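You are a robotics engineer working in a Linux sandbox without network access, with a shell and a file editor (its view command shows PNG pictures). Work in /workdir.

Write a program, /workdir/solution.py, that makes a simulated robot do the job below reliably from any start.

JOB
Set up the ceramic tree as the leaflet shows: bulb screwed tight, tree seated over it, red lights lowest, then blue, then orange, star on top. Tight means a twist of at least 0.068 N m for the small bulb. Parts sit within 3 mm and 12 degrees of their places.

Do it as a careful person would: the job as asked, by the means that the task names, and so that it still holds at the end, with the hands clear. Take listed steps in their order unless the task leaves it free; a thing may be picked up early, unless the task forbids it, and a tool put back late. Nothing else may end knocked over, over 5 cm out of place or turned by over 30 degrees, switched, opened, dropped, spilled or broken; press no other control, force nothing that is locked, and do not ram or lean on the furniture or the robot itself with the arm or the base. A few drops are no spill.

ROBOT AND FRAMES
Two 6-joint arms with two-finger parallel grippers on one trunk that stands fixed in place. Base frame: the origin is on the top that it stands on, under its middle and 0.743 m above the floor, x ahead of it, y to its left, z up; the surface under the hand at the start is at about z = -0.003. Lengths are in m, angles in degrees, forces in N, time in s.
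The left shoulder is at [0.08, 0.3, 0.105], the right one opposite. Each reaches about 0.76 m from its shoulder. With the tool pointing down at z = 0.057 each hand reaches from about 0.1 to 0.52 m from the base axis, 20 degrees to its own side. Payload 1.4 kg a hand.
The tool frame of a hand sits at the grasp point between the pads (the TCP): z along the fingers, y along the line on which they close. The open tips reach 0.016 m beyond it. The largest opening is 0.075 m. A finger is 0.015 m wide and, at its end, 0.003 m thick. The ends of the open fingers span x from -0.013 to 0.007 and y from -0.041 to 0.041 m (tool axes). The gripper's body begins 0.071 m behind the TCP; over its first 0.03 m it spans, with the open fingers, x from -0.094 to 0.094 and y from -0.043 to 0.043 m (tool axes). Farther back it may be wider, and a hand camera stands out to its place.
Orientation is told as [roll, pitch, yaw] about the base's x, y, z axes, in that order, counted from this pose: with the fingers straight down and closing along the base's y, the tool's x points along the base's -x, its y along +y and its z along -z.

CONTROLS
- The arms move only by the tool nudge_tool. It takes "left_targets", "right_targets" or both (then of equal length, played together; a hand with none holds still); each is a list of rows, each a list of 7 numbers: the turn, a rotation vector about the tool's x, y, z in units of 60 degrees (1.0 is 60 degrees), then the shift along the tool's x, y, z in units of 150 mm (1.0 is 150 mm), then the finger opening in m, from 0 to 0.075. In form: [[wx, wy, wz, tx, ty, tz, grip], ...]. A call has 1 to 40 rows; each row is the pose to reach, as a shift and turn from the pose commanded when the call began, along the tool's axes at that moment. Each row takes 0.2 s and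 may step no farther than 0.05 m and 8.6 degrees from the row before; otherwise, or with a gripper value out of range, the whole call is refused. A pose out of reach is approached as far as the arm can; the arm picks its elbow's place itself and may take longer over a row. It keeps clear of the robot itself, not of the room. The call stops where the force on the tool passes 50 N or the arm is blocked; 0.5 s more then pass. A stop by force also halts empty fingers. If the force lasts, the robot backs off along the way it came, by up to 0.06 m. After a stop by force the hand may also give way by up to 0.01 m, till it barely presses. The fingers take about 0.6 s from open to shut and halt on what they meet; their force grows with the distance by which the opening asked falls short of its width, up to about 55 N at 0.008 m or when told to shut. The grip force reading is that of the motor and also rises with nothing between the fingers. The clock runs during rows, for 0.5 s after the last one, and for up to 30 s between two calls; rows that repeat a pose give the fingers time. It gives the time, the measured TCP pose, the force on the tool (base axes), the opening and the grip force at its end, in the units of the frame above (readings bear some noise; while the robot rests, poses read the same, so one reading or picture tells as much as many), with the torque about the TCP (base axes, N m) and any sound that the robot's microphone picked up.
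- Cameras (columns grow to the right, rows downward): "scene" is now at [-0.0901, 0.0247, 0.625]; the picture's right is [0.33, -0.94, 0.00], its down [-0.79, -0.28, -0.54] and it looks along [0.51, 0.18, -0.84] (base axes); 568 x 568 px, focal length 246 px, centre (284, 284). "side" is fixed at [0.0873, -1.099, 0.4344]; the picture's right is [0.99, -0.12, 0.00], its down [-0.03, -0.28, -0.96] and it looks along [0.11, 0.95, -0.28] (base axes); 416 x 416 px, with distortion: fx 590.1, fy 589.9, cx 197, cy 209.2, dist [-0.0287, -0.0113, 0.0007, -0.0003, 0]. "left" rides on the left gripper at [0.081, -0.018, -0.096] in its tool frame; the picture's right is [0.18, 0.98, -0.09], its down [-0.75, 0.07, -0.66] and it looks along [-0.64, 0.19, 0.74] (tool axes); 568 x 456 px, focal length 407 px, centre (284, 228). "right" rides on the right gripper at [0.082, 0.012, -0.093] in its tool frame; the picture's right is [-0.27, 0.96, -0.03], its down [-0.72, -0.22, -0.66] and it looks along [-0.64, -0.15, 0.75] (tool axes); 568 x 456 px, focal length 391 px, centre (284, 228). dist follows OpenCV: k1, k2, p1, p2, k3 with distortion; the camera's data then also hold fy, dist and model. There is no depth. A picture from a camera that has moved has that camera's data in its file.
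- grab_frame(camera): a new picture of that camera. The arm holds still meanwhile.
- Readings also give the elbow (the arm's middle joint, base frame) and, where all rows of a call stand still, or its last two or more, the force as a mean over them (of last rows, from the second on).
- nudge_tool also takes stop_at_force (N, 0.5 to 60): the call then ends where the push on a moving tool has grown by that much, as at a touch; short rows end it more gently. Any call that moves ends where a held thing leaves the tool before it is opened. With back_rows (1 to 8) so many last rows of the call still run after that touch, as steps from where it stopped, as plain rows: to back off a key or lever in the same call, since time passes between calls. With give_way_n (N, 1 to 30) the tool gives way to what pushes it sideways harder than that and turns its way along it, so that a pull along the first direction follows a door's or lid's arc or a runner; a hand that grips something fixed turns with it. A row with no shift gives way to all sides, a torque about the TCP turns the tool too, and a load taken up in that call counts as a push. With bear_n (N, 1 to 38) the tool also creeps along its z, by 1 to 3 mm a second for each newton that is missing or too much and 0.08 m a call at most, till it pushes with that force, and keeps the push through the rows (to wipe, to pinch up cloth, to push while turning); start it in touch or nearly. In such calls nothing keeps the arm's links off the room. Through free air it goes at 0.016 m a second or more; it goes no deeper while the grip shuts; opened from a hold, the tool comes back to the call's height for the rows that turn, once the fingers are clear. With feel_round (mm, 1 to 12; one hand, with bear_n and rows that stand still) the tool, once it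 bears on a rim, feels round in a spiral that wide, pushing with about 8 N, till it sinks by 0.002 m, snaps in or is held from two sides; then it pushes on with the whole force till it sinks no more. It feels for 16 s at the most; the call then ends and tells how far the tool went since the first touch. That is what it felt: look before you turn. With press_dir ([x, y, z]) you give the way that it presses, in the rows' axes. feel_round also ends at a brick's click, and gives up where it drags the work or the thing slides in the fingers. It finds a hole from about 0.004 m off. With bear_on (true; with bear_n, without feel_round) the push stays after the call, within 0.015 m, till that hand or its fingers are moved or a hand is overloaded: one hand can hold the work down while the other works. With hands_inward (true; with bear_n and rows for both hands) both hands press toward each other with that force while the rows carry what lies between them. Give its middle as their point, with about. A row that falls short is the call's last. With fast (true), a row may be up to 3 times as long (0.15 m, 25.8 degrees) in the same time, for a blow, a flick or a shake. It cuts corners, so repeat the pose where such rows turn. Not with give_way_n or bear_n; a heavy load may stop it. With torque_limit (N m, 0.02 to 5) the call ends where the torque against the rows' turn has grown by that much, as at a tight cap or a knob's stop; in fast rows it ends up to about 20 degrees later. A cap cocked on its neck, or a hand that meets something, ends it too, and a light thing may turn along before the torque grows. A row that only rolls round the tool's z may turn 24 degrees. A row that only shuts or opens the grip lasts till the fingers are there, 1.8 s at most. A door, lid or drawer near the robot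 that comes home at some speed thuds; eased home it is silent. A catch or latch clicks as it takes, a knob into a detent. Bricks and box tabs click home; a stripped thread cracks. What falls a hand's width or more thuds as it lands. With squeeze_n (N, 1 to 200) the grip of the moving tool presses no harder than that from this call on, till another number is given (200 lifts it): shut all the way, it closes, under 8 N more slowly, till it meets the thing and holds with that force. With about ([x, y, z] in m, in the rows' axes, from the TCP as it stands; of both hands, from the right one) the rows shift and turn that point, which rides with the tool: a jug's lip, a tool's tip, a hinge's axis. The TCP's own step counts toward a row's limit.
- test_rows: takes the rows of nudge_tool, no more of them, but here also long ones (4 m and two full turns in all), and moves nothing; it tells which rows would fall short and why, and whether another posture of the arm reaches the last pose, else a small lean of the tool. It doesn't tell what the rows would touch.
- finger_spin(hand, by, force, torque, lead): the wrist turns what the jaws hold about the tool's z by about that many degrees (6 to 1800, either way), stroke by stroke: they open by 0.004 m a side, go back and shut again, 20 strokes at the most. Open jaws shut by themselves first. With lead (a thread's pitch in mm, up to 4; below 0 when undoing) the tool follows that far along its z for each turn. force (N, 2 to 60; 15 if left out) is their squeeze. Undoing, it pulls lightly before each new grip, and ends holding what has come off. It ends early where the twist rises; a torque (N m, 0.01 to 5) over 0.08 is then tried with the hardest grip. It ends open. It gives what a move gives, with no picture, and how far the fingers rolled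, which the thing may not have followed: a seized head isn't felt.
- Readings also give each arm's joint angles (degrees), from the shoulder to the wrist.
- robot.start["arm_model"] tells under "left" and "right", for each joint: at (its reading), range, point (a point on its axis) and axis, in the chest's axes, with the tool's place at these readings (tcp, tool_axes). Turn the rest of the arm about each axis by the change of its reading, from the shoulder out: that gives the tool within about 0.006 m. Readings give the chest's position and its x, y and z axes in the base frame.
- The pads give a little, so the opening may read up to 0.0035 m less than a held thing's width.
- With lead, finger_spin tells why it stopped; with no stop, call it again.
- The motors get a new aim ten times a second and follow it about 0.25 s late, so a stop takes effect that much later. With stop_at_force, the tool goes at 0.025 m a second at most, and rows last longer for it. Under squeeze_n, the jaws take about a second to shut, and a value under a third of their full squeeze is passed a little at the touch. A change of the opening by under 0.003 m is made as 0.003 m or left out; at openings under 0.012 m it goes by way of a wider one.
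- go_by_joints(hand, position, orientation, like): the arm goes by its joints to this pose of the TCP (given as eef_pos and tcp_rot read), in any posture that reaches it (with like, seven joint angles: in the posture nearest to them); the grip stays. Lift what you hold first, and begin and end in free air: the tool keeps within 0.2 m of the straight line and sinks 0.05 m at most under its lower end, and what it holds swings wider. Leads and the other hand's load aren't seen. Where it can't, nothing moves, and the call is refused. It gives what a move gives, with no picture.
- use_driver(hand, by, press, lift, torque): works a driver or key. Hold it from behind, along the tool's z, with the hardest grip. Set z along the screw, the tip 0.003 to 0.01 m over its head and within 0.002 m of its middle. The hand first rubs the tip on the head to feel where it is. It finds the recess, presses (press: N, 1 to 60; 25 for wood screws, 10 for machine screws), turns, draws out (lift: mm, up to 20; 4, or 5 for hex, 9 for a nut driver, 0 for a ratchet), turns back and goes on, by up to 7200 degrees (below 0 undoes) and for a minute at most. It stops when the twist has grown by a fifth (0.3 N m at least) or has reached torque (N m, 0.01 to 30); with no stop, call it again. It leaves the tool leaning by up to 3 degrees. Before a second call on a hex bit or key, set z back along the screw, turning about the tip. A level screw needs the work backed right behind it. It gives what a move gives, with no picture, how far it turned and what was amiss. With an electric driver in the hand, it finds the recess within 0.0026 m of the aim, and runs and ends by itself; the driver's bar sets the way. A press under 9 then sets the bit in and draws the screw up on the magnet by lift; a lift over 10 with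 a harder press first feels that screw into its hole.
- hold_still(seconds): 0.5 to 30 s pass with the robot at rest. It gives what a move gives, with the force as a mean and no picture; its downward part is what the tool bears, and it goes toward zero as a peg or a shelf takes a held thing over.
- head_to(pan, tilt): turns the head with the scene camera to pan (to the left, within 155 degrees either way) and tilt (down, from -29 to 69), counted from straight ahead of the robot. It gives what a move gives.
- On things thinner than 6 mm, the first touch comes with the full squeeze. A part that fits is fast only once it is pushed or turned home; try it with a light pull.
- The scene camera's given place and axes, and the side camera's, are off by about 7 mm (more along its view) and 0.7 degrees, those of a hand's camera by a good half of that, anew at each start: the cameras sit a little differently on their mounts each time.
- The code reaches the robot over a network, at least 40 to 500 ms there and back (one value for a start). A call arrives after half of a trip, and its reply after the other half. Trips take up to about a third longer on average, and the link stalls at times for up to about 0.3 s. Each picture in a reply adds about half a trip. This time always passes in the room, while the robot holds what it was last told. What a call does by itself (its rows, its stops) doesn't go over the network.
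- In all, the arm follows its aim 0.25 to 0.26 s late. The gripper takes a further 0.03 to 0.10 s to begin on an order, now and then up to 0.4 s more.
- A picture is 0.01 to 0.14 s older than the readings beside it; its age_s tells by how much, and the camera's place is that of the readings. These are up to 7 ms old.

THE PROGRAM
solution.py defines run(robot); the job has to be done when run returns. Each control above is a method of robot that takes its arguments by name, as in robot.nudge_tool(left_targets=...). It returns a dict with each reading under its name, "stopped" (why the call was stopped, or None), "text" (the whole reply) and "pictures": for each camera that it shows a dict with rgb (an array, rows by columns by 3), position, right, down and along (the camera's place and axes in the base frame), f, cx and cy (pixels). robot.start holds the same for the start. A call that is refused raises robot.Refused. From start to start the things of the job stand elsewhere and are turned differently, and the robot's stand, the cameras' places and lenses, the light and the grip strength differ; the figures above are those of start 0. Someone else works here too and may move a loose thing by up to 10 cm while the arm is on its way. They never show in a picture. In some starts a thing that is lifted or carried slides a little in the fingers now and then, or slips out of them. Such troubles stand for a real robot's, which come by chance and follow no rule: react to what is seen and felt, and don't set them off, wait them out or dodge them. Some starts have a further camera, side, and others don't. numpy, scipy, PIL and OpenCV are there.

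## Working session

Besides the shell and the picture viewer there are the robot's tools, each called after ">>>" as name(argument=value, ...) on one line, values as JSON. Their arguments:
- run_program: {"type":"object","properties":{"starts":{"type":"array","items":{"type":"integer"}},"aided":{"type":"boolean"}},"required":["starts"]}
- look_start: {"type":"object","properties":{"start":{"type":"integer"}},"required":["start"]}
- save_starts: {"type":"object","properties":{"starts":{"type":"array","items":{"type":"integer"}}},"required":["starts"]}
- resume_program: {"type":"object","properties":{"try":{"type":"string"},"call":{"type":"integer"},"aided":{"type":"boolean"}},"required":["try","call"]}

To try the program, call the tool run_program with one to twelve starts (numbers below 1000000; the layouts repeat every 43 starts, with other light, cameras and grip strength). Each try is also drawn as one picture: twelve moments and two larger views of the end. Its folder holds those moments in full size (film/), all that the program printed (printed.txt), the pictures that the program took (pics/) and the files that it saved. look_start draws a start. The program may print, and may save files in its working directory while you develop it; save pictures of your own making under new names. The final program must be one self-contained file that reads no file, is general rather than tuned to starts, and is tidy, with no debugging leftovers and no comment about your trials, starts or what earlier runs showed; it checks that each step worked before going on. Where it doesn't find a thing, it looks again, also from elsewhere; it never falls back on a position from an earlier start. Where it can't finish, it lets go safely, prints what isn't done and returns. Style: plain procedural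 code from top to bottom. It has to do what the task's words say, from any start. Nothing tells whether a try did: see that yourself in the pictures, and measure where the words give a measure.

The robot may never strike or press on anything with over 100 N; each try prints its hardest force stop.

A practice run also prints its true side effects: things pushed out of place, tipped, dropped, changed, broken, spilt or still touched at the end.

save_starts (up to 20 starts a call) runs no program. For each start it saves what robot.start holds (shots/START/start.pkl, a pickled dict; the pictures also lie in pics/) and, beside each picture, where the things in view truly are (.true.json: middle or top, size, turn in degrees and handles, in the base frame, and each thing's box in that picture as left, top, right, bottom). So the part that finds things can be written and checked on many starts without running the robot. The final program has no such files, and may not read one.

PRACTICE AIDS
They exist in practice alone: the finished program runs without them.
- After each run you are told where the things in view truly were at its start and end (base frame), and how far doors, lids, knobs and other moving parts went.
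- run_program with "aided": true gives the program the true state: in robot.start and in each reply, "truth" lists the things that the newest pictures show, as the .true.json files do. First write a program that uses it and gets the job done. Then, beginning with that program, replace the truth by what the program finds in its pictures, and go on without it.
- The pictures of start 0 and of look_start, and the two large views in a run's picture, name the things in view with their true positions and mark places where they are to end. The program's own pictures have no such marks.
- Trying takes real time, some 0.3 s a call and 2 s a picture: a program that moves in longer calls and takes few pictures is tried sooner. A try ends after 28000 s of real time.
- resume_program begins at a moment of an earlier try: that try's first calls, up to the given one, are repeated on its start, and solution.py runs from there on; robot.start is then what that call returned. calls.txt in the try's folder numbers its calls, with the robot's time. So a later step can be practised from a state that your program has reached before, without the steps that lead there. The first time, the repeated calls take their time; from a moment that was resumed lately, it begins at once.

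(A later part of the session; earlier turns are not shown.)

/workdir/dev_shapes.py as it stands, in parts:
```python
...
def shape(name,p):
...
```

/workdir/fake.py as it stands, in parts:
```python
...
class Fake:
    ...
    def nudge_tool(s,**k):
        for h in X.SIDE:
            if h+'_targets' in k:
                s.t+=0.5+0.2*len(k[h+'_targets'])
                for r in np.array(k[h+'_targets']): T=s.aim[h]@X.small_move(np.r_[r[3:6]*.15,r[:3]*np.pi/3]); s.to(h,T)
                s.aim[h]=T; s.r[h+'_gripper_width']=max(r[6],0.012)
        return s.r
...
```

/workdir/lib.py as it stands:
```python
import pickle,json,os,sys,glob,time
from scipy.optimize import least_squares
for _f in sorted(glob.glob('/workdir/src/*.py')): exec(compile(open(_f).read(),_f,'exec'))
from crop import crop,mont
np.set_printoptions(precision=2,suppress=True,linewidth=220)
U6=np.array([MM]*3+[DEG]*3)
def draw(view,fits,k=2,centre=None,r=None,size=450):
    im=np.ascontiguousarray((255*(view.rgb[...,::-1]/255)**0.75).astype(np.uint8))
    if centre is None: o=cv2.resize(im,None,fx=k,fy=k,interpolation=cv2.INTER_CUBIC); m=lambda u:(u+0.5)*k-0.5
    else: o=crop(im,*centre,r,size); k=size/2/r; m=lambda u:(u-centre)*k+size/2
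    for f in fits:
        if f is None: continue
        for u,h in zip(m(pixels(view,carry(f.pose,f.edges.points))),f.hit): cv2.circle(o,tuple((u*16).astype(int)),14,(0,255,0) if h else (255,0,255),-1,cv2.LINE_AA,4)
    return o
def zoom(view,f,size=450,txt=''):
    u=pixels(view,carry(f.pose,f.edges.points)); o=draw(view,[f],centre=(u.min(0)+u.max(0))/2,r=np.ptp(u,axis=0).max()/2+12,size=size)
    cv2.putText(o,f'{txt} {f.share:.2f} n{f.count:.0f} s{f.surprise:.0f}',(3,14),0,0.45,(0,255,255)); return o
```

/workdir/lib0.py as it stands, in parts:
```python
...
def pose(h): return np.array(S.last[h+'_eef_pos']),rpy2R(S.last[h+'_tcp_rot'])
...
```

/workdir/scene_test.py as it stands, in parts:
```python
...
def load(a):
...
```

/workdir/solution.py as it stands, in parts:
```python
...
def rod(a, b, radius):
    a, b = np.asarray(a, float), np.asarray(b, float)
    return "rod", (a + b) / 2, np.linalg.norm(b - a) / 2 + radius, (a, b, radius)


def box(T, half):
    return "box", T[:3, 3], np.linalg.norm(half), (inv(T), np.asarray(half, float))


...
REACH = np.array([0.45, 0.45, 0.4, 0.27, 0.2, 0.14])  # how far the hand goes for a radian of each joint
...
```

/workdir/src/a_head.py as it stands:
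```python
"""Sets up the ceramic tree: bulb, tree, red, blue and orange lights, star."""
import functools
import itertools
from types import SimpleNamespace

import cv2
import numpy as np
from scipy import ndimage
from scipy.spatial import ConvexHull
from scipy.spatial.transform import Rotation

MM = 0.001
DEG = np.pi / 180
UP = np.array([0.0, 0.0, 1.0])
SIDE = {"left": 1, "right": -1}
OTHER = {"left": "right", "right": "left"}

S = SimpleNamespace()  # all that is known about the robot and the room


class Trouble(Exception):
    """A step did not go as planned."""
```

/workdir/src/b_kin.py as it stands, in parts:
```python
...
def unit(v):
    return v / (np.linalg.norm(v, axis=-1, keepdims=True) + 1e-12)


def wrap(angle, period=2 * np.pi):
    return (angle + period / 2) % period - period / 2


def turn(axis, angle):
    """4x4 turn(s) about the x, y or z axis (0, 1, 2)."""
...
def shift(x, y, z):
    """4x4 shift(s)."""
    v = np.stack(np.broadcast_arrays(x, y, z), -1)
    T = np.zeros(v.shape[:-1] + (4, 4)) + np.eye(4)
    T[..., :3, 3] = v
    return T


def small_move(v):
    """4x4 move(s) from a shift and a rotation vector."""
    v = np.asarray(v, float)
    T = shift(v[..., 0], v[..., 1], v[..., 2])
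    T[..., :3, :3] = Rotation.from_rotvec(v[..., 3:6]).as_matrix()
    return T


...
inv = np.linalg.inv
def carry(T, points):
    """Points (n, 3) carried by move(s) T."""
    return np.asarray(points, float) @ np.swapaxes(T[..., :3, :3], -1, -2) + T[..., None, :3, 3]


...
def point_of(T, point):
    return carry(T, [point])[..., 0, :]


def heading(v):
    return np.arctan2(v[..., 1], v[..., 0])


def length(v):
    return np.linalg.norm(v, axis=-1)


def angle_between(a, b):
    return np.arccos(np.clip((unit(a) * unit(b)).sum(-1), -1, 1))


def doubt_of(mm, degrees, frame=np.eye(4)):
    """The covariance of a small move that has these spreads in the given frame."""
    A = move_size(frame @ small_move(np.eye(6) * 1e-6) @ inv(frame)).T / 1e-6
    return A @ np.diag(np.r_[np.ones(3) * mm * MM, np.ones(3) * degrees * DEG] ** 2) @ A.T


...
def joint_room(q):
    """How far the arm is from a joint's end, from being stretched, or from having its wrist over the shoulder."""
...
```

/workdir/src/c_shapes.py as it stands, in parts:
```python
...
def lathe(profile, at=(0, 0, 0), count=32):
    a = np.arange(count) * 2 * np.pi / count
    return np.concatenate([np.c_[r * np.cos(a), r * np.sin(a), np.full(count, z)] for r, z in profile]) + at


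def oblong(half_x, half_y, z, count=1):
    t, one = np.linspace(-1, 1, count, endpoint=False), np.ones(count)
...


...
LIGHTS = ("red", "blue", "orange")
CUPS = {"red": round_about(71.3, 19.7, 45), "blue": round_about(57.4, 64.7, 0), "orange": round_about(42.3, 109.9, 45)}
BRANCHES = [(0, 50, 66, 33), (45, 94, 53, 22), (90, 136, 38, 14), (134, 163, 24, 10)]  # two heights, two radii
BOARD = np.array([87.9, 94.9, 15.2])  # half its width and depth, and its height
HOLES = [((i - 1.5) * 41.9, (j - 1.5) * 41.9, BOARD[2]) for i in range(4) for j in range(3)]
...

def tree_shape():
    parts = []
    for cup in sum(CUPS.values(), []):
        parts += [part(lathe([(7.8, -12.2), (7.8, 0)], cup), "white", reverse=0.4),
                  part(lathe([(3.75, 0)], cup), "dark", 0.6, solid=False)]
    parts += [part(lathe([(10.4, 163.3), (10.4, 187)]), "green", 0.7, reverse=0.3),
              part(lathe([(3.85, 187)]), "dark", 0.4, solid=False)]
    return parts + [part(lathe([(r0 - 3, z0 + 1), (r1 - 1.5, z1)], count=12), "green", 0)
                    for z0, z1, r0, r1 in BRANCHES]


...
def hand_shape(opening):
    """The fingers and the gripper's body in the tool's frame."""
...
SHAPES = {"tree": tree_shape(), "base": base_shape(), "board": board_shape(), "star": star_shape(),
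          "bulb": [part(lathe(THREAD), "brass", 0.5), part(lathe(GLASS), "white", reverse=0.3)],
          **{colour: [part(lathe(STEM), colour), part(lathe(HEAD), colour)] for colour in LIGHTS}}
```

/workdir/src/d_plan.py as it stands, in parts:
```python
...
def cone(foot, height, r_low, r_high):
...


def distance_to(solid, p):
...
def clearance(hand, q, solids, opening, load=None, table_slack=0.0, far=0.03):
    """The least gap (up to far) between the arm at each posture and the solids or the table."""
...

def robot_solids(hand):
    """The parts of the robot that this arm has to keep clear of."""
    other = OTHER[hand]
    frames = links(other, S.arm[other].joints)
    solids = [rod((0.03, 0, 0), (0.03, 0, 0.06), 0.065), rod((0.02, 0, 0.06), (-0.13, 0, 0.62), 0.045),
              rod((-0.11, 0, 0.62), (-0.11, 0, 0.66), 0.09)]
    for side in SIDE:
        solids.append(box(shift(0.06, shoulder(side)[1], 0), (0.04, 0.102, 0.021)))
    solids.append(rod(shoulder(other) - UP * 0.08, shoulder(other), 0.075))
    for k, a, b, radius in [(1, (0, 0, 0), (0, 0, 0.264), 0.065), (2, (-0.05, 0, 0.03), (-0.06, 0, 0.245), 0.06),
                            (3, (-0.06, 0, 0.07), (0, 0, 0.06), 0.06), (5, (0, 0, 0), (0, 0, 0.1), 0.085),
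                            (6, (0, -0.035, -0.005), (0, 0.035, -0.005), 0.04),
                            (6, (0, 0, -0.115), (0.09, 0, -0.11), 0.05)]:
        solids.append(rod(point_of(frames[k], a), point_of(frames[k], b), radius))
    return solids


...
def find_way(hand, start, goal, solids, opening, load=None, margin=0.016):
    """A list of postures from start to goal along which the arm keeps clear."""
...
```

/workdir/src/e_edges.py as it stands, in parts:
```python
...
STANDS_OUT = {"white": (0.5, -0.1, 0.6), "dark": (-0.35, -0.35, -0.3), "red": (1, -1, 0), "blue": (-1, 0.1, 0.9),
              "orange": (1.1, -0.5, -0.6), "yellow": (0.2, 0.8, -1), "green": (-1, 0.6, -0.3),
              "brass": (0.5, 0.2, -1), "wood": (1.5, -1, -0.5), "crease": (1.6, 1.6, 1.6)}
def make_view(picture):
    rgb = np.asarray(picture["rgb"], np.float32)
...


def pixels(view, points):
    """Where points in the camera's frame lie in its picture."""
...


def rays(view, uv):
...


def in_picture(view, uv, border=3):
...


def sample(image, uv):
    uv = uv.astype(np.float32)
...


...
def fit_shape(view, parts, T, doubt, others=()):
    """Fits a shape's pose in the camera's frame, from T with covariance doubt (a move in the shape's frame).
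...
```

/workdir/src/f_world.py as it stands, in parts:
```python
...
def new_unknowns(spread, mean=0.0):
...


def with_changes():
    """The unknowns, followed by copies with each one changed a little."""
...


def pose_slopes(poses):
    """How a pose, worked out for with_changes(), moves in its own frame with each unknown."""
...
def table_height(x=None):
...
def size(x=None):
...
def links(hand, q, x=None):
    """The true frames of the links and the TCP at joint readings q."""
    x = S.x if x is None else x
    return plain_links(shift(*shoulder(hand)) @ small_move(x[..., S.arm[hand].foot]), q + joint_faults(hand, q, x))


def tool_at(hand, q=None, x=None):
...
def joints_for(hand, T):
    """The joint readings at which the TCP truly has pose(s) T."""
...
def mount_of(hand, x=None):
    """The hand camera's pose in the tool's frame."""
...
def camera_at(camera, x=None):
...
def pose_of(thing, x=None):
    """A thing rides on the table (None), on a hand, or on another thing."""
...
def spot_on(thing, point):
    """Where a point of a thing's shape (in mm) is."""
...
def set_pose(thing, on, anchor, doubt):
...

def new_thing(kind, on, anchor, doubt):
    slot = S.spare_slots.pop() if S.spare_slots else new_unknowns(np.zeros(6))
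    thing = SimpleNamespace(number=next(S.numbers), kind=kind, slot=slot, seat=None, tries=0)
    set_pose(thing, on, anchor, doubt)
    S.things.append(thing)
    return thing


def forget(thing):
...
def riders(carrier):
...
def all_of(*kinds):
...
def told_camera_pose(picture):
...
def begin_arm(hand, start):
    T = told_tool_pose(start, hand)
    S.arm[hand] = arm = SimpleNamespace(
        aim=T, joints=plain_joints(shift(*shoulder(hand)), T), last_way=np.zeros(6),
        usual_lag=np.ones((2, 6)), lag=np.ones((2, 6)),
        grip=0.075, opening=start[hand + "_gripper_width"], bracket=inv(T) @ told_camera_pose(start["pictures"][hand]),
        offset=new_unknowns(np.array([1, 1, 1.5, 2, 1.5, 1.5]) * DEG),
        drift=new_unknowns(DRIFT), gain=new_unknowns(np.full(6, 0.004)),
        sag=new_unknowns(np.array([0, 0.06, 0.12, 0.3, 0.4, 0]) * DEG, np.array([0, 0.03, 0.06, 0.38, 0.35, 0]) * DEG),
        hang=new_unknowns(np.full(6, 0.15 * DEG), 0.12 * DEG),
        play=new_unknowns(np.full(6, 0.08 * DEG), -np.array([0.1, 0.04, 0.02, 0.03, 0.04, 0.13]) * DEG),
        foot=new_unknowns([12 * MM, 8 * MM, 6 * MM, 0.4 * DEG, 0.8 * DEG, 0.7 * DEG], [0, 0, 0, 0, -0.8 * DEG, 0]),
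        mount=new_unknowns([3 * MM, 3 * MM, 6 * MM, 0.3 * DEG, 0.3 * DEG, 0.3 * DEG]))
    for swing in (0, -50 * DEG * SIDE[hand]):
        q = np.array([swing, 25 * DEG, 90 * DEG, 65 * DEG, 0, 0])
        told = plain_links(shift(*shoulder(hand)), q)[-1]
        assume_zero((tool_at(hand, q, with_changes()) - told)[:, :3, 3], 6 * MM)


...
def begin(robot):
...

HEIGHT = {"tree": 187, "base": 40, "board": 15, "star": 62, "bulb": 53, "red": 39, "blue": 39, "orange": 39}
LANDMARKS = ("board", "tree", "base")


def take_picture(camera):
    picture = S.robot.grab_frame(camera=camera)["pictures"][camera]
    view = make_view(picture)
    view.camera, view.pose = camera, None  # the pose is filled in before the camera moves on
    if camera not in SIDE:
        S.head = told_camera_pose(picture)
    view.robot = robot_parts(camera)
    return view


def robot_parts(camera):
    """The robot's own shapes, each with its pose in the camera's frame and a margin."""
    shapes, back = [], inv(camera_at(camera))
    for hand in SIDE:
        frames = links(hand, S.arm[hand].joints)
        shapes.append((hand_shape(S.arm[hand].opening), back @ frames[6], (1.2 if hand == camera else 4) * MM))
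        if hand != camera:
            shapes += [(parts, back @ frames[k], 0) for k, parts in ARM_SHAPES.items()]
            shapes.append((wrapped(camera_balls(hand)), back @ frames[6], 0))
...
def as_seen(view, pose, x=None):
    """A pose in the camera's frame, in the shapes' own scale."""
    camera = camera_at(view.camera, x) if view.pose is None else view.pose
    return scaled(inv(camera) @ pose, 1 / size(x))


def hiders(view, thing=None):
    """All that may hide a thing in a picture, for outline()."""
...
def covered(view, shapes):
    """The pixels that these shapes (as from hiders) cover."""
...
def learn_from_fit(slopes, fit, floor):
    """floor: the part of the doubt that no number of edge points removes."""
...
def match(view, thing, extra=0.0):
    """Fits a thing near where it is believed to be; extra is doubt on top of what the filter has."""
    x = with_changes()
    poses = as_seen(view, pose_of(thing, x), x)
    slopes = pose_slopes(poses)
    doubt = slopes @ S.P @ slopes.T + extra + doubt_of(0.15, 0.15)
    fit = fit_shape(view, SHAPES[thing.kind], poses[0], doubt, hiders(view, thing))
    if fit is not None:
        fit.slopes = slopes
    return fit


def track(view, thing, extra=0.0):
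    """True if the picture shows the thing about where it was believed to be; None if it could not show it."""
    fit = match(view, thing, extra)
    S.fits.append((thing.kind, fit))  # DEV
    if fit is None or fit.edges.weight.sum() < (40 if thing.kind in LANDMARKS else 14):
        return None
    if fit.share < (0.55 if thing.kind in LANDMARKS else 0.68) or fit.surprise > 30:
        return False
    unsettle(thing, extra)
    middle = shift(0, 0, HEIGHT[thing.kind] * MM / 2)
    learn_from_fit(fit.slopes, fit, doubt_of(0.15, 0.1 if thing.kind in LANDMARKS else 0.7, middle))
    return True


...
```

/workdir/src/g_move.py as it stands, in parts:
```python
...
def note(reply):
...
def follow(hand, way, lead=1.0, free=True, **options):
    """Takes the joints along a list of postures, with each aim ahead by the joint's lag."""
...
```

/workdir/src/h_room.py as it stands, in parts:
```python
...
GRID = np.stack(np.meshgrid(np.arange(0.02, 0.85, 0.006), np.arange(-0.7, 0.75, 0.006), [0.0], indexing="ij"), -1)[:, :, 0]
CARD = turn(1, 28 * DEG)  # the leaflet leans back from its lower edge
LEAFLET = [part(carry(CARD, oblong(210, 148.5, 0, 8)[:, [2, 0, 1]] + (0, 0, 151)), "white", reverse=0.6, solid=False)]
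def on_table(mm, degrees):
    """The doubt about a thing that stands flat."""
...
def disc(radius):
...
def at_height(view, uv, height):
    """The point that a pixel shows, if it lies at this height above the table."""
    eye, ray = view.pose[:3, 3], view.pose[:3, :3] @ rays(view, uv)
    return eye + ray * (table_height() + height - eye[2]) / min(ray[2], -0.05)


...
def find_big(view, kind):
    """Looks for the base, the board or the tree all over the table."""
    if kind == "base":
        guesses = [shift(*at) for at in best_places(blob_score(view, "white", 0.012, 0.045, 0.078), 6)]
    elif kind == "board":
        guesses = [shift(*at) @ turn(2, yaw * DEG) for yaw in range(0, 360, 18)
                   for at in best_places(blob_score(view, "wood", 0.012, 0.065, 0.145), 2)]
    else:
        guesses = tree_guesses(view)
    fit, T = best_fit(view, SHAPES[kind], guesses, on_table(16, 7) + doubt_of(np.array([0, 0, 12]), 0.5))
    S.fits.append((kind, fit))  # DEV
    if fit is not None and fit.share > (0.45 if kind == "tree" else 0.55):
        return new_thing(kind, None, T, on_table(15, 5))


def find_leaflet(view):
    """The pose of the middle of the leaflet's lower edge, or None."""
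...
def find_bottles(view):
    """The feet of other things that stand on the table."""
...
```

View /workdir/view/a.png

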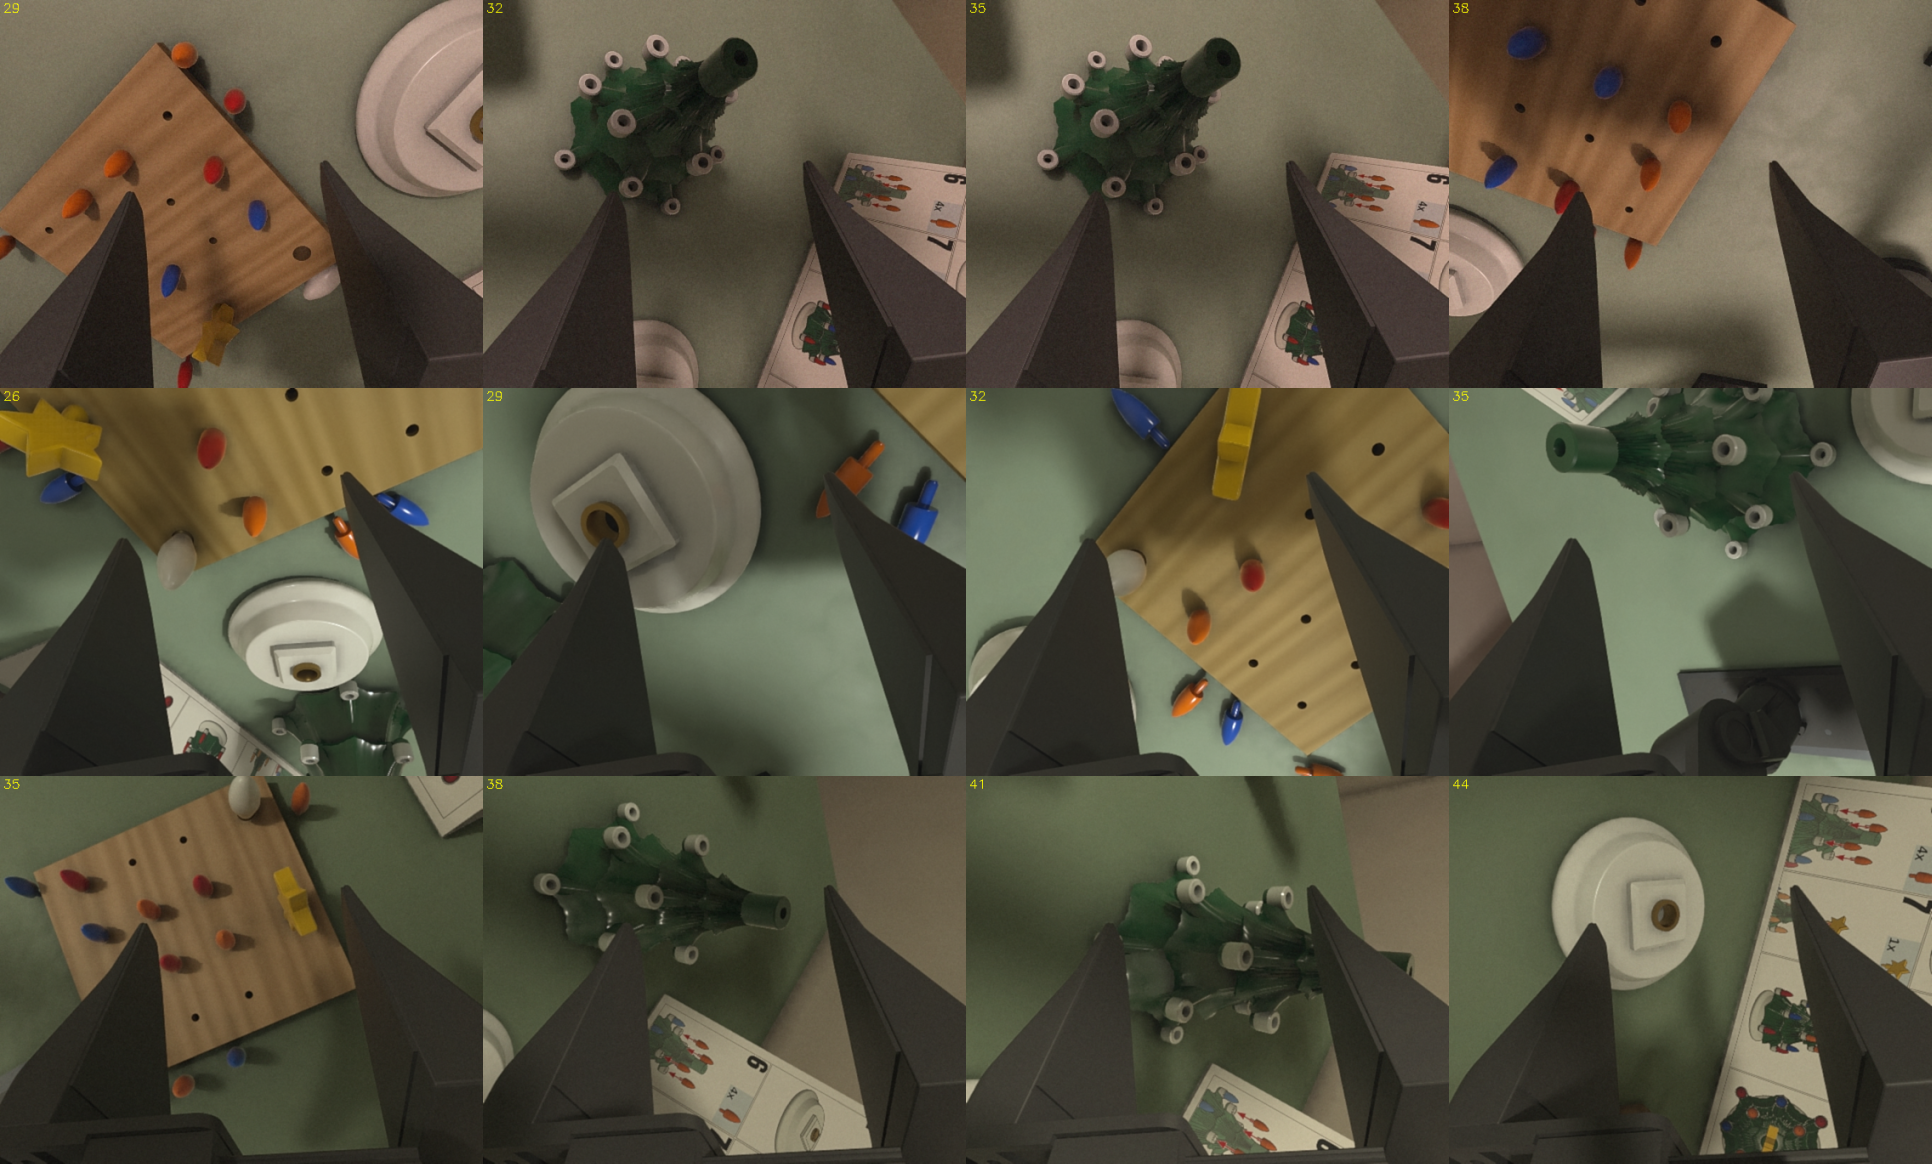

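```bash
cd /workdir && python - <<'E'
p='src/h_room.py'; s=open(p).read()
s=s.replace('''    """The point that a pixel shows, if it lies at this height above the table."""
    eye, ray = view.pose[:3, 3], view.pose[:3, :3] @ rays(view, uv)
    return eye + ray * (table_height() + height - eye[2]) / min(ray[2], -0.05)''','''    """The points that pixels show, if they lie at this height above the table."""
    eye, ray = view.pose[:3, 3], rays(view, uv) @ view.pose[:3, :3].T
    return eye + ray * (table_height() + height - eye[2]) / np.minimum(ray[..., 2:], -0.05)''')
open(p,'w').write(s)
p='src/f_world.py'; s=open(p).read()
s=s.replace('''    doubt = slopes @ S.P @ slopes.T + extra + doubt_of(0.15, 0.15)
    fit = fit_shape(view, SHAPES[thing.kind], poses[0], doubt, hiders(view, thing))
    if fit is not None:
        fit.slopes = slopes
    return fit
''','''    slack = doubt_of(0.15 if view.pose is None else 0.5, 0.12 if thing.kind in LANDMARKS else 0.7, middle_of(thing))
    fit = fit_shape(view, SHAPES[thing.kind], poses[0], slopes @ S.P @ slopes.T + extra + slack, hiders(view, thing))
    if fit is not None:
        fit.slopes, fit.slack = slopes, slack
    return fit
''')
s=s.replace('''    x = with_changes()
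    poses = as_seen(view, pose_of(thing, x), x)
''','''    middle = (as_seen(view, pose_of(thing)) @ middle_of(thing))[:3, 3]
    if middle[2] < 0.04 or not in_picture(view, pixels(view, middle), -250 if thing.kind in LANDMARKS else 0):
        return None
    x = with_changes()
    poses = as_seen(view, pose_of(thing, x), x)
''')
s=s.replace('''    fit = match(view, thing, extra)
    S.fits''','''    thing.fit = fit = match(view, thing, extra)
    S.fits''')
s=s.replace('''    middle = shift(0, 0, HEIGHT[thing.kind] * MM / 2)
    learn_from_fit(fit.slopes, fit, doubt_of(0.15, 0.1 if thing.kind in LANDMARKS else 0.7, middle))
''','''    learn_from_fit(fit.slopes, fit, fit.slack)
''')
s=s.replace('''HEIGHT = {"tree": 187, "base": 40, "board": 15, "star": 62, "bulb": 53, "red": 39, "blue": 39, "orange": 39}
LANDMARKS = ("board", "tree", "base")
''','''LANDMARKS = ("board", "tree", "base")


def middle_of(thing):
    return shift(0, 0, MIDDLE[thing.kind] * MM)
''')
s=s.replace("""        grip=0.075, opening=start[hand + "_gripper_width"], bracket=inv(T) @ told_camera_pose(start["pictures"][hand]),
""","""        grip=0.075, opening=start[hand + "_gripper_width"], view=make_view(start["pictures"][hand]),
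        bracket=inv(T) @ told_camera_pose(start["pictures"][hand]),
""")
s=s.replace("seat=None, tries=0)","seat=None, tries=0, misses=0)")
open(p,'w').write(s)
p='src/c_shapes.py'; s=open(p).read()
s=s.replace('''

def tree_shape():''','''MIDDLE = {"tree": 90, "base": 20, "board": 8, "star": 38.5, "bulb": 32, **dict.fromkeys(LIGHTS, 22)}
GIRTH = {"tree": 10.4, "star": 5.8, "bulb": 11.1, **dict.fromkeys(LIGHTS, 6.2)}  # half its width where it is held


def tree_shape():''',1)
open(p,'w').write(s)
E
cat > src/i_look.py <<'E'

# ---------------------------------------------------------------- getting about and looking with the hands

def solids_of(thing):
    T, s = pose_of(thing), size() * MM
    if thing.kind == "board":
        return [box(T @ shift(0, 0, BOARD[2] * s / 2), BOARD * (s, s, s / 2))]
    if thing.kind == "base":
        return [cone(spot_on(thing, (0, 0, z)), height * s, r0 * s, r1 * s)
                for z, height, r0, r1 in [(0, 14, 62, 60), (14, 16, 53, 46), (30, 13, 11, 11)]
                ] + [box(T @ shift(0, 0, 34 * s), (22 * s, 22 * s, 5 * s))]
    if thing.kind == "tree":
        cups = [cone(spot_on(thing, (x, y, z - 12)), 12 * s, 8 * s, 8 * s) for x, y, z in sum(CUPS.values(), [])]
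        return cups + [cone(spot_on(thing, (0, 0, z0)), (z1 - z0) * s, r0 * s, r1 * s)
                       for z0, z1, r0, r1 in BRANCHES + [(163, 187, 10.4, 10.4)]]
    if thing.kind == "star":
        return [box(T @ shift(0, 0, 40.5 * s), (22 * s, 6 * s, 21 * s)), rod(T[:3, 3], spot_on(thing, (0, 0, 20)), 5 * s)]
    rods = [(6, 20, 6.8), (29, 36, 11.1), (40, 47, 6.8)] if thing.kind == "bulb" else [(2, 36, 2.6), (15, 27, 6.2)]
    return [rod(spot_on(thing, (0, 0, z0)), spot_on(thing, (0, 0, z1)), r * s) for z0, z1, r in rods]


def things_solids(without=()):
    return [solid for thing in S.things if not any(thing is other for other in without) for solid in solids_of(thing)]


def room_solids(hand):
    """The rest of the robot, the leaflet, the wall behind it and the other things on the table, made a bit bigger."""
    solids = robot_solids(hand) + [rod(foot, foot + UP * 0.22, 0.055) for foot in S.bottles]
    if S.leaflet is not None:
        solids += [box(S.leaflet @ CARD @ shift(0.04, 0, 0.15), (0.052, 0.225, 0.165)),
                   box(S.leaflet @ shift(0.1, 0, 0), (0.11, 0.225, 0.03)),
                   box(S.leaflet @ shift(0.39, 0, 0), (0.2, 1.5, 1.5))]
    return solids


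def all_solids(hand, without=()):
    return room_solids(hand) + things_solids(list(without) + riders(hand))


def balls_of(kind, T):
    """Balls round a thing that has the pose T."""
    along = {"tree": [(25, 25), (65, 55), (110, 48), (150, 20)], "star": [(3, 3), (14, 6), (38.5, 23)],
             "bulb": [(6.5, 6.6), (15, 7), (31, 11.1), (44, 9)]}.get(kind, [(2.4, 2.4), (17, 6.5), (25, 6), (34, 4.5)])
    balls = [(0, 0, z, r) for z, r in along]
    if kind == "tree":
        balls += [(*at, 14) for at in lathe([(62, 14)], count=16)] + [(*at, 14) for at in lathe([(36, 14)], count=8)]
    balls = np.array(balls) * MM * size()
    return np.c_[carry(T, balls[:, :3]), balls[:, 3]]


def load_of(hand):
    for thing in riders(hand):
        return balls_of(thing.kind, inv(tool_at(hand)) @ pose_of(thing))


def parked(hand):
    return np.array([25 * SIDE[hand], -40, 100, 50, 0, 0]) * DEG


def travel(hand, goal):
    """Takes the arm to a posture, round whatever is in the way."""
    arm = S.arm[hand]
    way = find_way(hand, arm.joints, goal, all_solids(hand), max(arm.opening, arm.grip), load_of(hand))
    if not follow(hand, way[1:], pace=0.6 if riders(hand) else 0.9, still=2):
        raise Trouble("the %s arm was stopped on its way" % hand)


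def park(hand):
    if np.abs(S.arm[hand].joints - parked(hand)).max() > 5 * DEG:
        travel(hand, parked(hand))


def set_grip(hand, opening, **options):
    S.arm[hand].grip = opening
    return note(S.robot.nudge_tool(**{hand + "_targets": [[0, 0, 0, 0, 0, 0, opening]]}, **options))


def in_sight(hand, tools, points, opening, solids):
    """For each pose of the tool, which of the points its camera would see."""
    view, cameras = S.arm[hand].view, tools @ mount_of(hand)
    local = carry(inv(cameras), points)
    uv = pixels(view, local)
    fingers = cv2.dilate(covered(view, [(hand_shape(opening), inv(mount_of(hand)), 0)]), disc(3))
    seen = in_picture(view, uv, 12) & (local[..., 2] > 0.06) & (sample(fingers, np.clip(uv, -9, 999)) == 0)
    i, j = np.nonzero(seen)
    line = points[j, None] + (cameras[i, :3, 3] - points[j])[:, None] * np.geomspace(0.04, 0.8, 9)[:, None]
    for solid in solids:
        near = length(np.cross(unit(line[:, -1] - line[:, 0]), solid[1] - line[:, 0])) < solid[2]
        hidden = distance_to(solid, line[near].reshape(-1, 3)).reshape(-1, 9).min(1, initial=1) < 0
        seen[i[near][hidden], j[near][hidden]] = False
    return seen


def facing(ahead):
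    """Turns that take the z axis to these directions."""
    return turn(2, heading(ahead)) @ turn(1, np.arccos(unit(ahead)[..., 2]))


def vantage(hand, points, distances, earlier=(), target=None, steep=(40, 85), gap=0.03):
    """The posture that shows the points best, and its worth.

    earlier lists views as (camera's place, which points it showed); a new direction is worth more than an old one."""
    arm, count, draw = S.arm[hand], 4000, S.random.uniform
    wanted = 0.3 ** sum((shown for _, shown in earlier), np.zeros(len(points)))
    aims = points[S.random.choice(len(points), (count, 2), p=wanted / wanted.sum())].mean(1)
    ahead = (turn(2, draw(0, 2 * np.pi, count)) @ turn(1, draw(*steep, count) * DEG))[:, :3, 0]
    in_camera = facing(rays(arm.view, np.c_[draw(200, 370, count), draw(90, 230, count)]))
    cameras = (shift(*(aims - ahead * draw(*distances, (count, 1))).T) @ facing(ahead)
               @ turn(2, draw(0, 2 * np.pi, count)) @ inv(in_camera))
    q = joints_for(hand, cameras @ inv(mount_of(hand)))
    q = q[joint_room(q) > 6 * DEG][:350]
    if len(q):
        q = q[clearance(hand, q, all_solids(hand), arm.opening, load_of(hand), far=gap) >= gap]
    if not len(q):
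        return None, 0.0
    tools = tool_at(hand, q)
    eyes = (tools @ mount_of(hand))[:, None, :3, 3]
    worth = in_sight(hand, tools, points, arm.opening, things_solids([target] + riders(hand))) * wanted
    for eye, shown in earlier:
        worth *= np.where(shown, np.minimum(angle_between(eyes - points, eye - points) / (50 * DEG), 1), 1)
    worth = (worth * np.minimum(distances[1] / length(eyes - points), 1) ** 2).mean(1)
    worth /= 1 + 0.4 * length((q - arm.joints) * REACH)
    return q[worth.argmax()], worth.max()


def wobble(thing):
    """How far a thing may have moved since it was last seen, without anything being amiss."""
    if thing.kind in LANDMARKS and not isinstance(thing.on, str):
        return on_table(0.08, 0.05) * 0.5
    return doubt_of(0.15, 0.5, middle_of(thing))


def look(hand):
    """Takes a picture with a hand's camera and brings up to date all that it shows."""
    view = S.arm[hand].view = take_picture(hand)

    def order(thing):
        return thing.kind not in LANDMARKS, angle_between(as_seen(view, pose_of(thing))[:3, 3], (0, -0.2, 1))

    view.shown = {}
    for thing in sorted(S.things, key=order):
        if thing.sure:
            view.shown[thing.number] = found = track(view, thing, wobble(thing))
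            thing.misses = 0 if found else thing.misses + (found is False)
    return view


def go_and_look(points, distances, earlier, hands=SIDE, **options):
    """Moves the hand that sees the points best and looks; adds the view to the list of earlier ones."""
    offers = {hand: vantage(hand, points, distances, earlier, **options) for hand in hands}
    hand = max(offers, key=lambda name: offers[name][1])
    if offers[hand][1] <= 0:
        raise Trouble("no place to look from")
    travel(hand, offers[hand][0])
    solids = things_solids([options.get("target")] + riders(hand))
    earlier.append((camera_at(hand)[:3, 3], in_sight(hand, tool_at(hand)[None], points, S.arm[hand].opening, solids)[0]))
    return look(hand)

E
cat > src/j_find.py <<'E'

# ---------------------------------------------------------------- finding things with the hands' cameras

def best_guess(views, thing, guesses):
    """Gives the thing the guess (carrier, pose, doubt) that the views bear out best; tells how each view went."""
    before, best = (S.x, S.P), None
    for guess in guesses:
        S.x, S.P = before[0].copy(), before[1].copy()
        set_pose(thing, *guess)
        score, verdicts = 0.0, []
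        for view in views:
            verdicts.append(track(view, thing))
            if verdicts[-1] is not None:
                score += thing.fit.count * (thing.fit.share - 0.5) - 0.3 * min(thing.fit.surprise, 30)
            if not verdicts[0]:
                break
        if best is None or (bool(verdicts[0]), score) > best[0]:
            best = (bool(verdicts[0]), score), verdicts, S.x, S.P, thing.on, thing.anchor
    _, verdicts, S.x, S.P, thing.on, thing.anchor = best
    return verdicts


def hue_of(rgb):
    """0 for red, 60 for yellow, -120 for blue."""
    return np.arctan2(3 ** 0.5 * (rgb[1] - rgb[2]), 2 * rgb[0] - rgb[1] - rgb[2]) / DEG


HUES = {"red": (-30, 10), "orange": (10, 32), "star": (30, 65), "blue": (-165, -95), "bulb": (-180, 180)}


def spots_of(view, kind):
    """The pixels of each patch that may be a thing of this kind that isn't known yet."""
    image = cv2.GaussianBlur(view.log @ np.float32(STANDS_OUT[SHAPES[kind][-1].colour]), (0, 0), 1.5)
    rise = cv2.morphologyEx(image, cv2.MORPH_TOPHAT, np.ones((45, 45) if kind in LIGHTS else (75, 75)))
    shapes = [shape for shape in hiders(view) if shape[0] is not SHAPES["board"]
              and (kind == "bulb" or shape[0] is not SHAPES["base"] and shape[0] is not SHAPES["tree"])]
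    if S.leaflet is not None:
        shapes.append((LEAFLET, inv(view.pose) @ S.leaflet, 0))
    rise *= 1 - cv2.dilate(covered(view, shapes), disc(3))
    spots = []
    for level in (0.6, 0.35, 0.2):
        labels, count = ndimage.label(cv2.morphologyEx(np.uint8(rise > level), cv2.MORPH_OPEN, disc(3)))
        for label in range(1, count + 1):
            inside = labels == label
            cloud = np.argwhere(inside)[:, ::-1]
            distance = length(at_height(view, cloud.mean(0), 0.02) - view.pose[:3, 3])
            area = len(cloud) * (distance / view.f / MM) ** 2 / (1 if kind in LIGHTS else 3)
            hue = hue_of(np.median(view.rgb[inside], axis=0))
            if (55 < area < 560 and distance < 0.45 and HUES[kind][0] < hue < HUES[kind][1]
                    and all(length(cloud.mean(0) - other.mean(0)) > 6 for other in spots)):
                spots.append(cloud)
    return spots


def over_board(point, margin=0.0):
    boards = all_of("board")
    return bool(boards) and (np.abs(point_of(inv(pose_of(boards[0])), point))[:2] < BOARD[:2] * MM * size() + margin).all()


def guesses_for(view, kind, cloud):
    """The ways in which a thing may stand or lie, so as to show as this patch."""
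    s, middle, poses = size() * MM, shift(0, 0, MIDDLE[kind] * MM), []
    for on_board in (True, False):
        at = at_height(view, cloud.mean(0), (MIDDLE[kind] + 4 * on_board) * s)
        if over_board(at, -0.006) == on_board:
            doubt = doubt_of(np.array([4, 4, 0.6]), np.array([9 - 6 * on_board] * 2 + [10 if kind == "star" else 1]), middle)
            poses += [(shift(*at) @ turn(2, yaw * DEG), doubt) for yaw in range(0, 180, 20 if kind == "star" else 180)]
        flat = at_height(view, cloud, (GIRTH[kind] + BOARD[2] * on_board) * s)
        if over_board(flat.mean(0), -0.006) == on_board:
            along = heading(np.linalg.eigh(np.cov(flat.T))[1][:, -1])
            doubt = doubt_of(np.array([4, 0.5, 5]), np.array([4, 18, 1]), middle)
            poses += [(shift(*flat.mean(0)) @ turn(2, along + yaw * DEG) @ turn(0, np.pi / 2), doubt)
                      for yaw in range(90, 450, 24 if kind == "star" else 60)]
    return [(None, shift(0, 0, -table_height()) @ T @ shift(0, 0, -MIDDLE[kind] * s), doubt) for T, doubt in poses]


WANTED = {"star": 1, **dict.fromkeys(LIGHTS, 4), "bulb": 1}


def missing():
    return [kind for kind, count in WANTED.items() if len(all_of(kind)) < count]


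def find_small(views):
    """Adds the lights, bulb and star that the last view shows together with at least one other."""
    for kind in missing():
        for view in views[::-1]:
            for cloud in spots_of(view, kind):
                at = at_height(view, cloud.mean(0), 0.015)
                others = [other for other in views[::-1] if other is not view
                          and in_picture(other, pixels(other, point_of(inv(other.pose), at)))][:5]
                guesses = guesses_for(view, kind, cloud)
                if guesses and others and kind in missing() and views[-1] in (view, others[0]):
                    thing = new_thing(kind, *guesses[0])
                    verdicts = best_guess([view] + others, thing, guesses)
                    S.log(kind, verdicts, round(hue_of(np.median(view.rgb[cloud[:, 1], cloud[:, 0]], axis=0))))  # DEV
                    if not verdicts[0] or verdicts.count(True) < max(2, 2 * verdicts.count(False)):
                        forget(thing)

E
python - <<'E'
p='/workdir/src/a_head.py'; s=open(p).read()
s=s.replace("from types import SimpleNamespace\n","").replace('''S = SimpleNamespace()  # all that is known about the robot and the room


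class Trouble(Exception):
    """A step did not go as planned."""
''','''
class Record:
    """Some named values."""

    def __init__(self, **values):
        vars(self).update(values)


class Trouble(Exception):
    """A step did not go as planned."""


S = Record()  # all that is known about the robot and the room
''')
open(p,'w').write(s)
E
sed -i 's/SimpleNamespace/Record/g' src/*.py scene_test.py
sed -i 's/seat=None, tries=0, misses=0)/seat=None, tries=0, misses=0, sure=True)/' src/f_world.py
sed -i 's/    return v \/ (np.linalg.norm(v, axis=-1, keepdims=True) + 1e-12)/    return np.asarray(v) \/ (np.linalg.norm(v, axis=-1, keepdims=True) + 1e-12)/' src/b_kin.py
python -c "import lib"
```

```text
(no output)
```

```bash
cd /workdir && python - <<'E'
p='src/f_world.py'; s=open(p).read()
s=s.replace('''    view.camera, view.pose = camera, None  # the pose is filled in before the camera moves on
    if camera not in SIDE:
        S.head = told_camera_pose(picture)
    view.robot = robot_parts(camera)
    return view
''','''    if camera not in SIDE:
        S.head = told_camera_pose(picture)
    view.camera, view.pose, view.slot, view.robot = camera, camera_at(camera), None, robot_parts(camera)
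    return view


def keep_view(view):
    """Puts the camera's pose into the filter, so that the view stays of use when the camera has moved on."""
    view.pose, view.slot = camera_at(view.camera), free_slot()
    slopes = pose_slopes(camera_at(view.camera, with_changes()))
    S.P[view.slot] = slopes @ S.P
    S.P[:, view.slot] = S.P @ slopes.T
    return view
''')
s=s.replace("camera = camera_at(view.camera, x) if view.pose is None else view.pose","x = S.x if x is None else x\n    camera = camera_at(view.camera, x) if view.slot is None else view.pose @ small_move(x[..., view.slot])")
s=s.replace("doubt_of(0.15 if view.pose is None else 0.5, 0.12","doubt_of(0.15, 0.12")
s=s.replace('''def new_thing(kind, on, anchor, doubt):
    slot = S.spare_slots.pop() if S.spare_slots else new_unknowns(np.zeros(6))
    thing = Record(number=next(S.numbers), kind=kind, slot=slot,''','''def free_slot():
    slot = S.spare_slots.pop() if S.spare_slots else new_unknowns(np.zeros(6))
    S.x[slot] = S.P[slot] = S.P[:, slot] = 0
    return slot


def new_thing(kind, on, anchor, doubt):
    thing = Record(number=next(S.numbers), kind=kind, slot=free_slot(),''')
open(p,'w').write(s)
p='src/h_room.py'; s=open(p).read()
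s=s.replace("        return new_thing(kind, None, T, on_table(15, 5))","        thing = new_thing(kind, None, T, on_table(15, 5))\n        track(view, thing)\n        thing.sure = False")
open(p,'w').write(s)
p='src/j_find.py'; s=open(p).read()
s=s[:s.index('def find_small')]+'''def find_small(view, earlier):
    """Adds the lights, bulb and star that a view shows together with at least one of the earlier ones."""
    for kind in missing():
        for cloud in spots_of(view, kind):
            at = at_height(view, cloud.mean(0), 0.015)
            others = [other for other in earlier[::-1] if in_picture(other, pixels(other, point_of(inv(other.pose), at)))]
            known = [pixels(view, (as_seen(view, pose_of(thing)) @ middle_of(thing))[:3, 3]) for thing in all_of(kind)]
            guesses = guesses_for(view, kind, cloud)
            if guesses and others and kind in missing() and all(length(cloud - uv).min() > 3 for uv in known):
                thing = new_thing(kind, *guesses[0])
                verdicts = best_guess([view] + others[:5], thing, guesses)
                S.log(kind, verdicts, round(hue_of(np.median(view.rgb[cloud[:, 1], cloud[:, 0]], axis=0))), cloud.mean(0).round())  # DEV
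                if not verdicts[0] or verdicts.count(True) < max(2, 2 * verdicts.count(False)):
                    forget(thing)


def survey(middle, radius, enough, most):
    """Looks over a part of the table from all sides, till enough() or for so many views."""
    points = GRID[::5, ::5][length(GRID[::5, ::5] - middle * (1, 1, 0)) < radius] + UP * (table_height() + 0.008)
    points += [UP * 0.018 * over_board(point, 0.002) for point in points]
    views, earlier = [], []
    try:
        while len(views) < most and not enough():
            view = keep_view(go_and_look(points, (0.19, 0.28), earlier))
            find_small(view, views)
            views.append(view)
    finally:
        S.spare_slots += [view.slot for view in views]


def marks_of(thing):
    """Points all over a thing, for choosing views of it."""
    if thing.kind == "board":
        points = np.r_[oblong(*BOARD, 2), HOLES]
    elif thing.kind == "tree":
        points = sum(CUPS.values(), [(0, 0, 187), (0, 0, 165)])
    elif thing.kind == "base":
        points = lathe([(61, 8), (25, 38), (8, 43)], count=6)
    else:
        points = lathe([(3, 0), (GIRTH[thing.kind], MIDDLE[thing.kind]), (3, 1.65 * MIDDLE[thing.kind])], count=4)
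    return carry(pose_of(thing), np.array(points) * MM * size())


def settle(thing):
    """Looks at the base, board or tree from close by, till two views agree on how it is turned."""
    period, step = {"base": (90, 10), "board": (360, 90), "tree": (90, 90)}[thing.kind]
    earlier, last = [], None
    for _ in range(6):
        thing.sure = False
        view = go_and_look(marks_of(thing), (0.18, 0.26), earlier, target=thing, steep=(35, 75), gap=0.035)
        T = shift(*pose_of(thing)[:2, 3], 0) @ turn(2, heading(pose_of(thing)[:, 0]))
        guesses = [(None, T @ turn(2, yaw * DEG), on_table(8, 5)) for yaw in range(0, period, step)]
        if best_guess([view], thing, guesses)[0]:
            thing.sure, thing.misses, yaw = True, 0, heading(pose_of(thing)[:, 0])
            S.log("settle", thing.kind, view.camera, round(yaw / DEG), round(thing.fit.share, 2))  # DEV
            if last is not None and abs(wrap(yaw - last, min(period, 180) * DEG)) < 5 * DEG:
                return
            last = yaw
    forget(thing)


def find_landmarks():
    """Finds whichever of base, board and tree aren't known, and what else stands on the table."""
    for pan in (None, 0, 30, -30):
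        if not all(all_of(kind) for kind in LANDMARKS):
            for hand in SIDE:
                park(hand)
            if pan is not None:
                note(S.robot.head_to(pan=pan, tilt=55))
            view = take_picture("scene")
            if S.leaflet is None:
                S.leaflet = find_leaflet(view)
            for kind in LANDMARKS[::-1]:
                if not all_of(kind):
                    find_big(view, kind)
            S.bottles = find_bottles(view)
            for thing in all_of(*LANDMARKS):
                if not thing.sure:
                    settle(thing)

'''
open(p,'w').write(s)
p='src/i_look.py'; s=open(p).read()
s=s.replace('''def travel(hand, goal):
    """Takes the arm to a posture, round whatever is in the way."""
    arm = S.arm[hand]
''','''def travel(hand, goal):
    """Takes the arm to a posture, round whatever is in the way; the other arm, if it is idle, goes aside first."""
    arm = S.arm[hand]
    if not S.arm[OTHER[hand]].busy and (goal != parked(hand)).any():
        park(OTHER[hand])
''')
open(p,'w').write(s)
p='src/d_plan.py'; s=open(p).read()
s=s.replace("frames = links(other, S.arm[other].joints)","frames = links(other, S.arm[other].joints if S.arm[other].busy else parked(other))")
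s=s.replace('''def robot_solids(hand):''','''def parked(hand):
    return np.array([25 * SIDE[hand], -40, 100, 50, 0, 0]) * DEG


def robot_solids(hand):''')
open(p,'w').write(s)
p='src/i_look.py'; s=open(p).read()
s=s.replace('''def parked(hand):
    return np.array([25 * SIDE[hand], -40, 100, 50, 0, 0]) * DEG


''','')
open(p,'w').write(s)
E
sed -i 's/usual_lag=np.ones((2, 6)), lag=np.ones((2, 6)),/usual_lag=np.ones((2, 6)), lag=np.ones((2, 6)), busy=False,/' src/f_world.py
cat > t.py <<'E'
from scene_test import *
# exit path clearance against the true tree for all layouts
for n in range(30):
    if n==22: continue
    st=pickle.load(open(f'shots/{n}/start.pkl','rb')); begin(Record(start=st)); tr=None
    for f in glob.glob(f'shots/{n}/pics/*.true.json'):
        for t in json.load(open(f))['things']:
            if t['name']=='ceramic tree': tr=t
    if tr is None: print(n,'-',end='; '); continue
    S.x[1]=tr['size'][2]/.187; S.x[0]=tr['foot_top_z'][0]; new_thing('tree',None,shift(*tr['centre'][:2],0)@turn(2,tr['yaw']*DEG),on_table(1,1))
    h='left'; q=S.arm[h].joints; q2=q+np.array([0,-25,-3,0,0,0])*DEG; q2[3]=86*DEG
    Q=np.r_[np.linspace(q,q2,30),np.linspace(q2,parked(h),30)]; c=clearance(h,Q,things_solids(),0.075,far=.08,table_slack=1)
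    if c.min()<0.05: print('\n',n,tr['centre'],tr['foot_top_z'],(c[[0,3,6,9,12,15,20,29,40]]/MM).round())
print((tool_at(h,Q)[::6,:3,3]).round(3))
E
python t.py
```

```text
 0 [0.225, 0.35, 0.095] [-0.003, 0.193] [48. 52. 57. 59. 58. 57. 55. 52. 79.]

 2 [0.191, 0.14, 0.088] [-0.004, 0.18] [68. 66. 64. 62. 60. 58. 55. 49. 76.]

 3 [0.428, 0.326, 0.089] [-0.001, 0.18] [31. 35. 40. 48. 57. 64. 62. 60. 80.]

 4 [0.325, 0.265, 0.085] [-0.004, 0.174] [37. 42. 46. 48. 46. 45. 53. 54. 80.]

 5 [0.23, 0.386, 0.095] [-0.002, 0.193] [66. 64. 62. 60. 58. 56. 53. 48. 75.]

 6 [0.34, 0.416, 0.09] [-0.001, 0.18] [45. 47. 51. 59. 59. 57. 54. 48. 75.]

 7 [0.308, 0.36, 0.089] [-0.002, 0.18] [45. 51. 54. 57. 56. 54. 51. 46. 73.]

 8 [0.28, 0.43, 0.085] [-0.009, 0.178] [62. 60. 58. 57. 55. 53. 50. 44. 71.]

 9 [0.247, 0.382, 0.091] [-0.008, 0.19] [64. 62. 60. 58. 56. 54. 51. 46. 73.]

 10 [0.394, 0.333, 0.093] [-0.002, 0.189] [30. 34. 41. 46. 51. 57. 59. 56. 78.]

 12 [0.377, 0.382, 0.085] [-0.008, 0.177] [ 4. 14. 21. 25. 31. 36. 44. 46. 73.]

 13 [0.278, 0.275, 0.084] [-0.007, 0.175] [42. 52. 62. 64. 63. 63. 62. 60. 80.]

 15 [0.522, 0.378, 0.089] [-0.001, 0.179] [24. 31. 43. 59. 57. 55. 52. 47. 74.]

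 17 [0.557, 0.305, 0.09] [-0.003, 0.184] [45. 54. 67. 69. 67. 66. 63. 57. 80.]

 19 [0.252, 0.366, 0.092] [-0.003, 0.186] [65. 62. 60. 58. 56. 54. 51. 45. 72.]

 21 [0.146, 0.487, 0.081] [-0.01, 0.172] [64. 62. 60. 58. 56. 54. 51. 45. 72.]

 24 [0.415, 0.338, 0.087] [-0.007, 0.182] [36. 45. 53. 58. 65. 68. 67. 67. 80.]

 25 [0.22, 0.339, 0.08] [-0.009, 0.169] [46. 51. 56. 60. 64. 63. 61. 57. 80.]

 26 [0.295, 0.269, 0.093] [-0.005, 0.192] [21. 32. 44. 55. 59. 58. 57. 55. 80.]

 27 [0.545, 0.196, 0.094] [-0.002, 0.19] [46. 55. 62. 65. 63. 60. 57. 50. 77.]

 28 [0.311, 0.396, 0.098] [-0.003, 0.198] [45. 45. 46. 50. 58. 60. 57. 51. 75.]
[[0.4  0.29 0.12]
 [0.39 0.29 0.15]
 [0.38 0.29 0.18]
 [0.37 0.29 0.21]
 [0.35 0.29 0.23]
 [0.34 0.29 0.26]
 [0.34 0.32 0.28]
 [0.33 0.35 0.3 ]
 [0.31 0.37 0.32]
 [0.3  0.39 0.34]]
```

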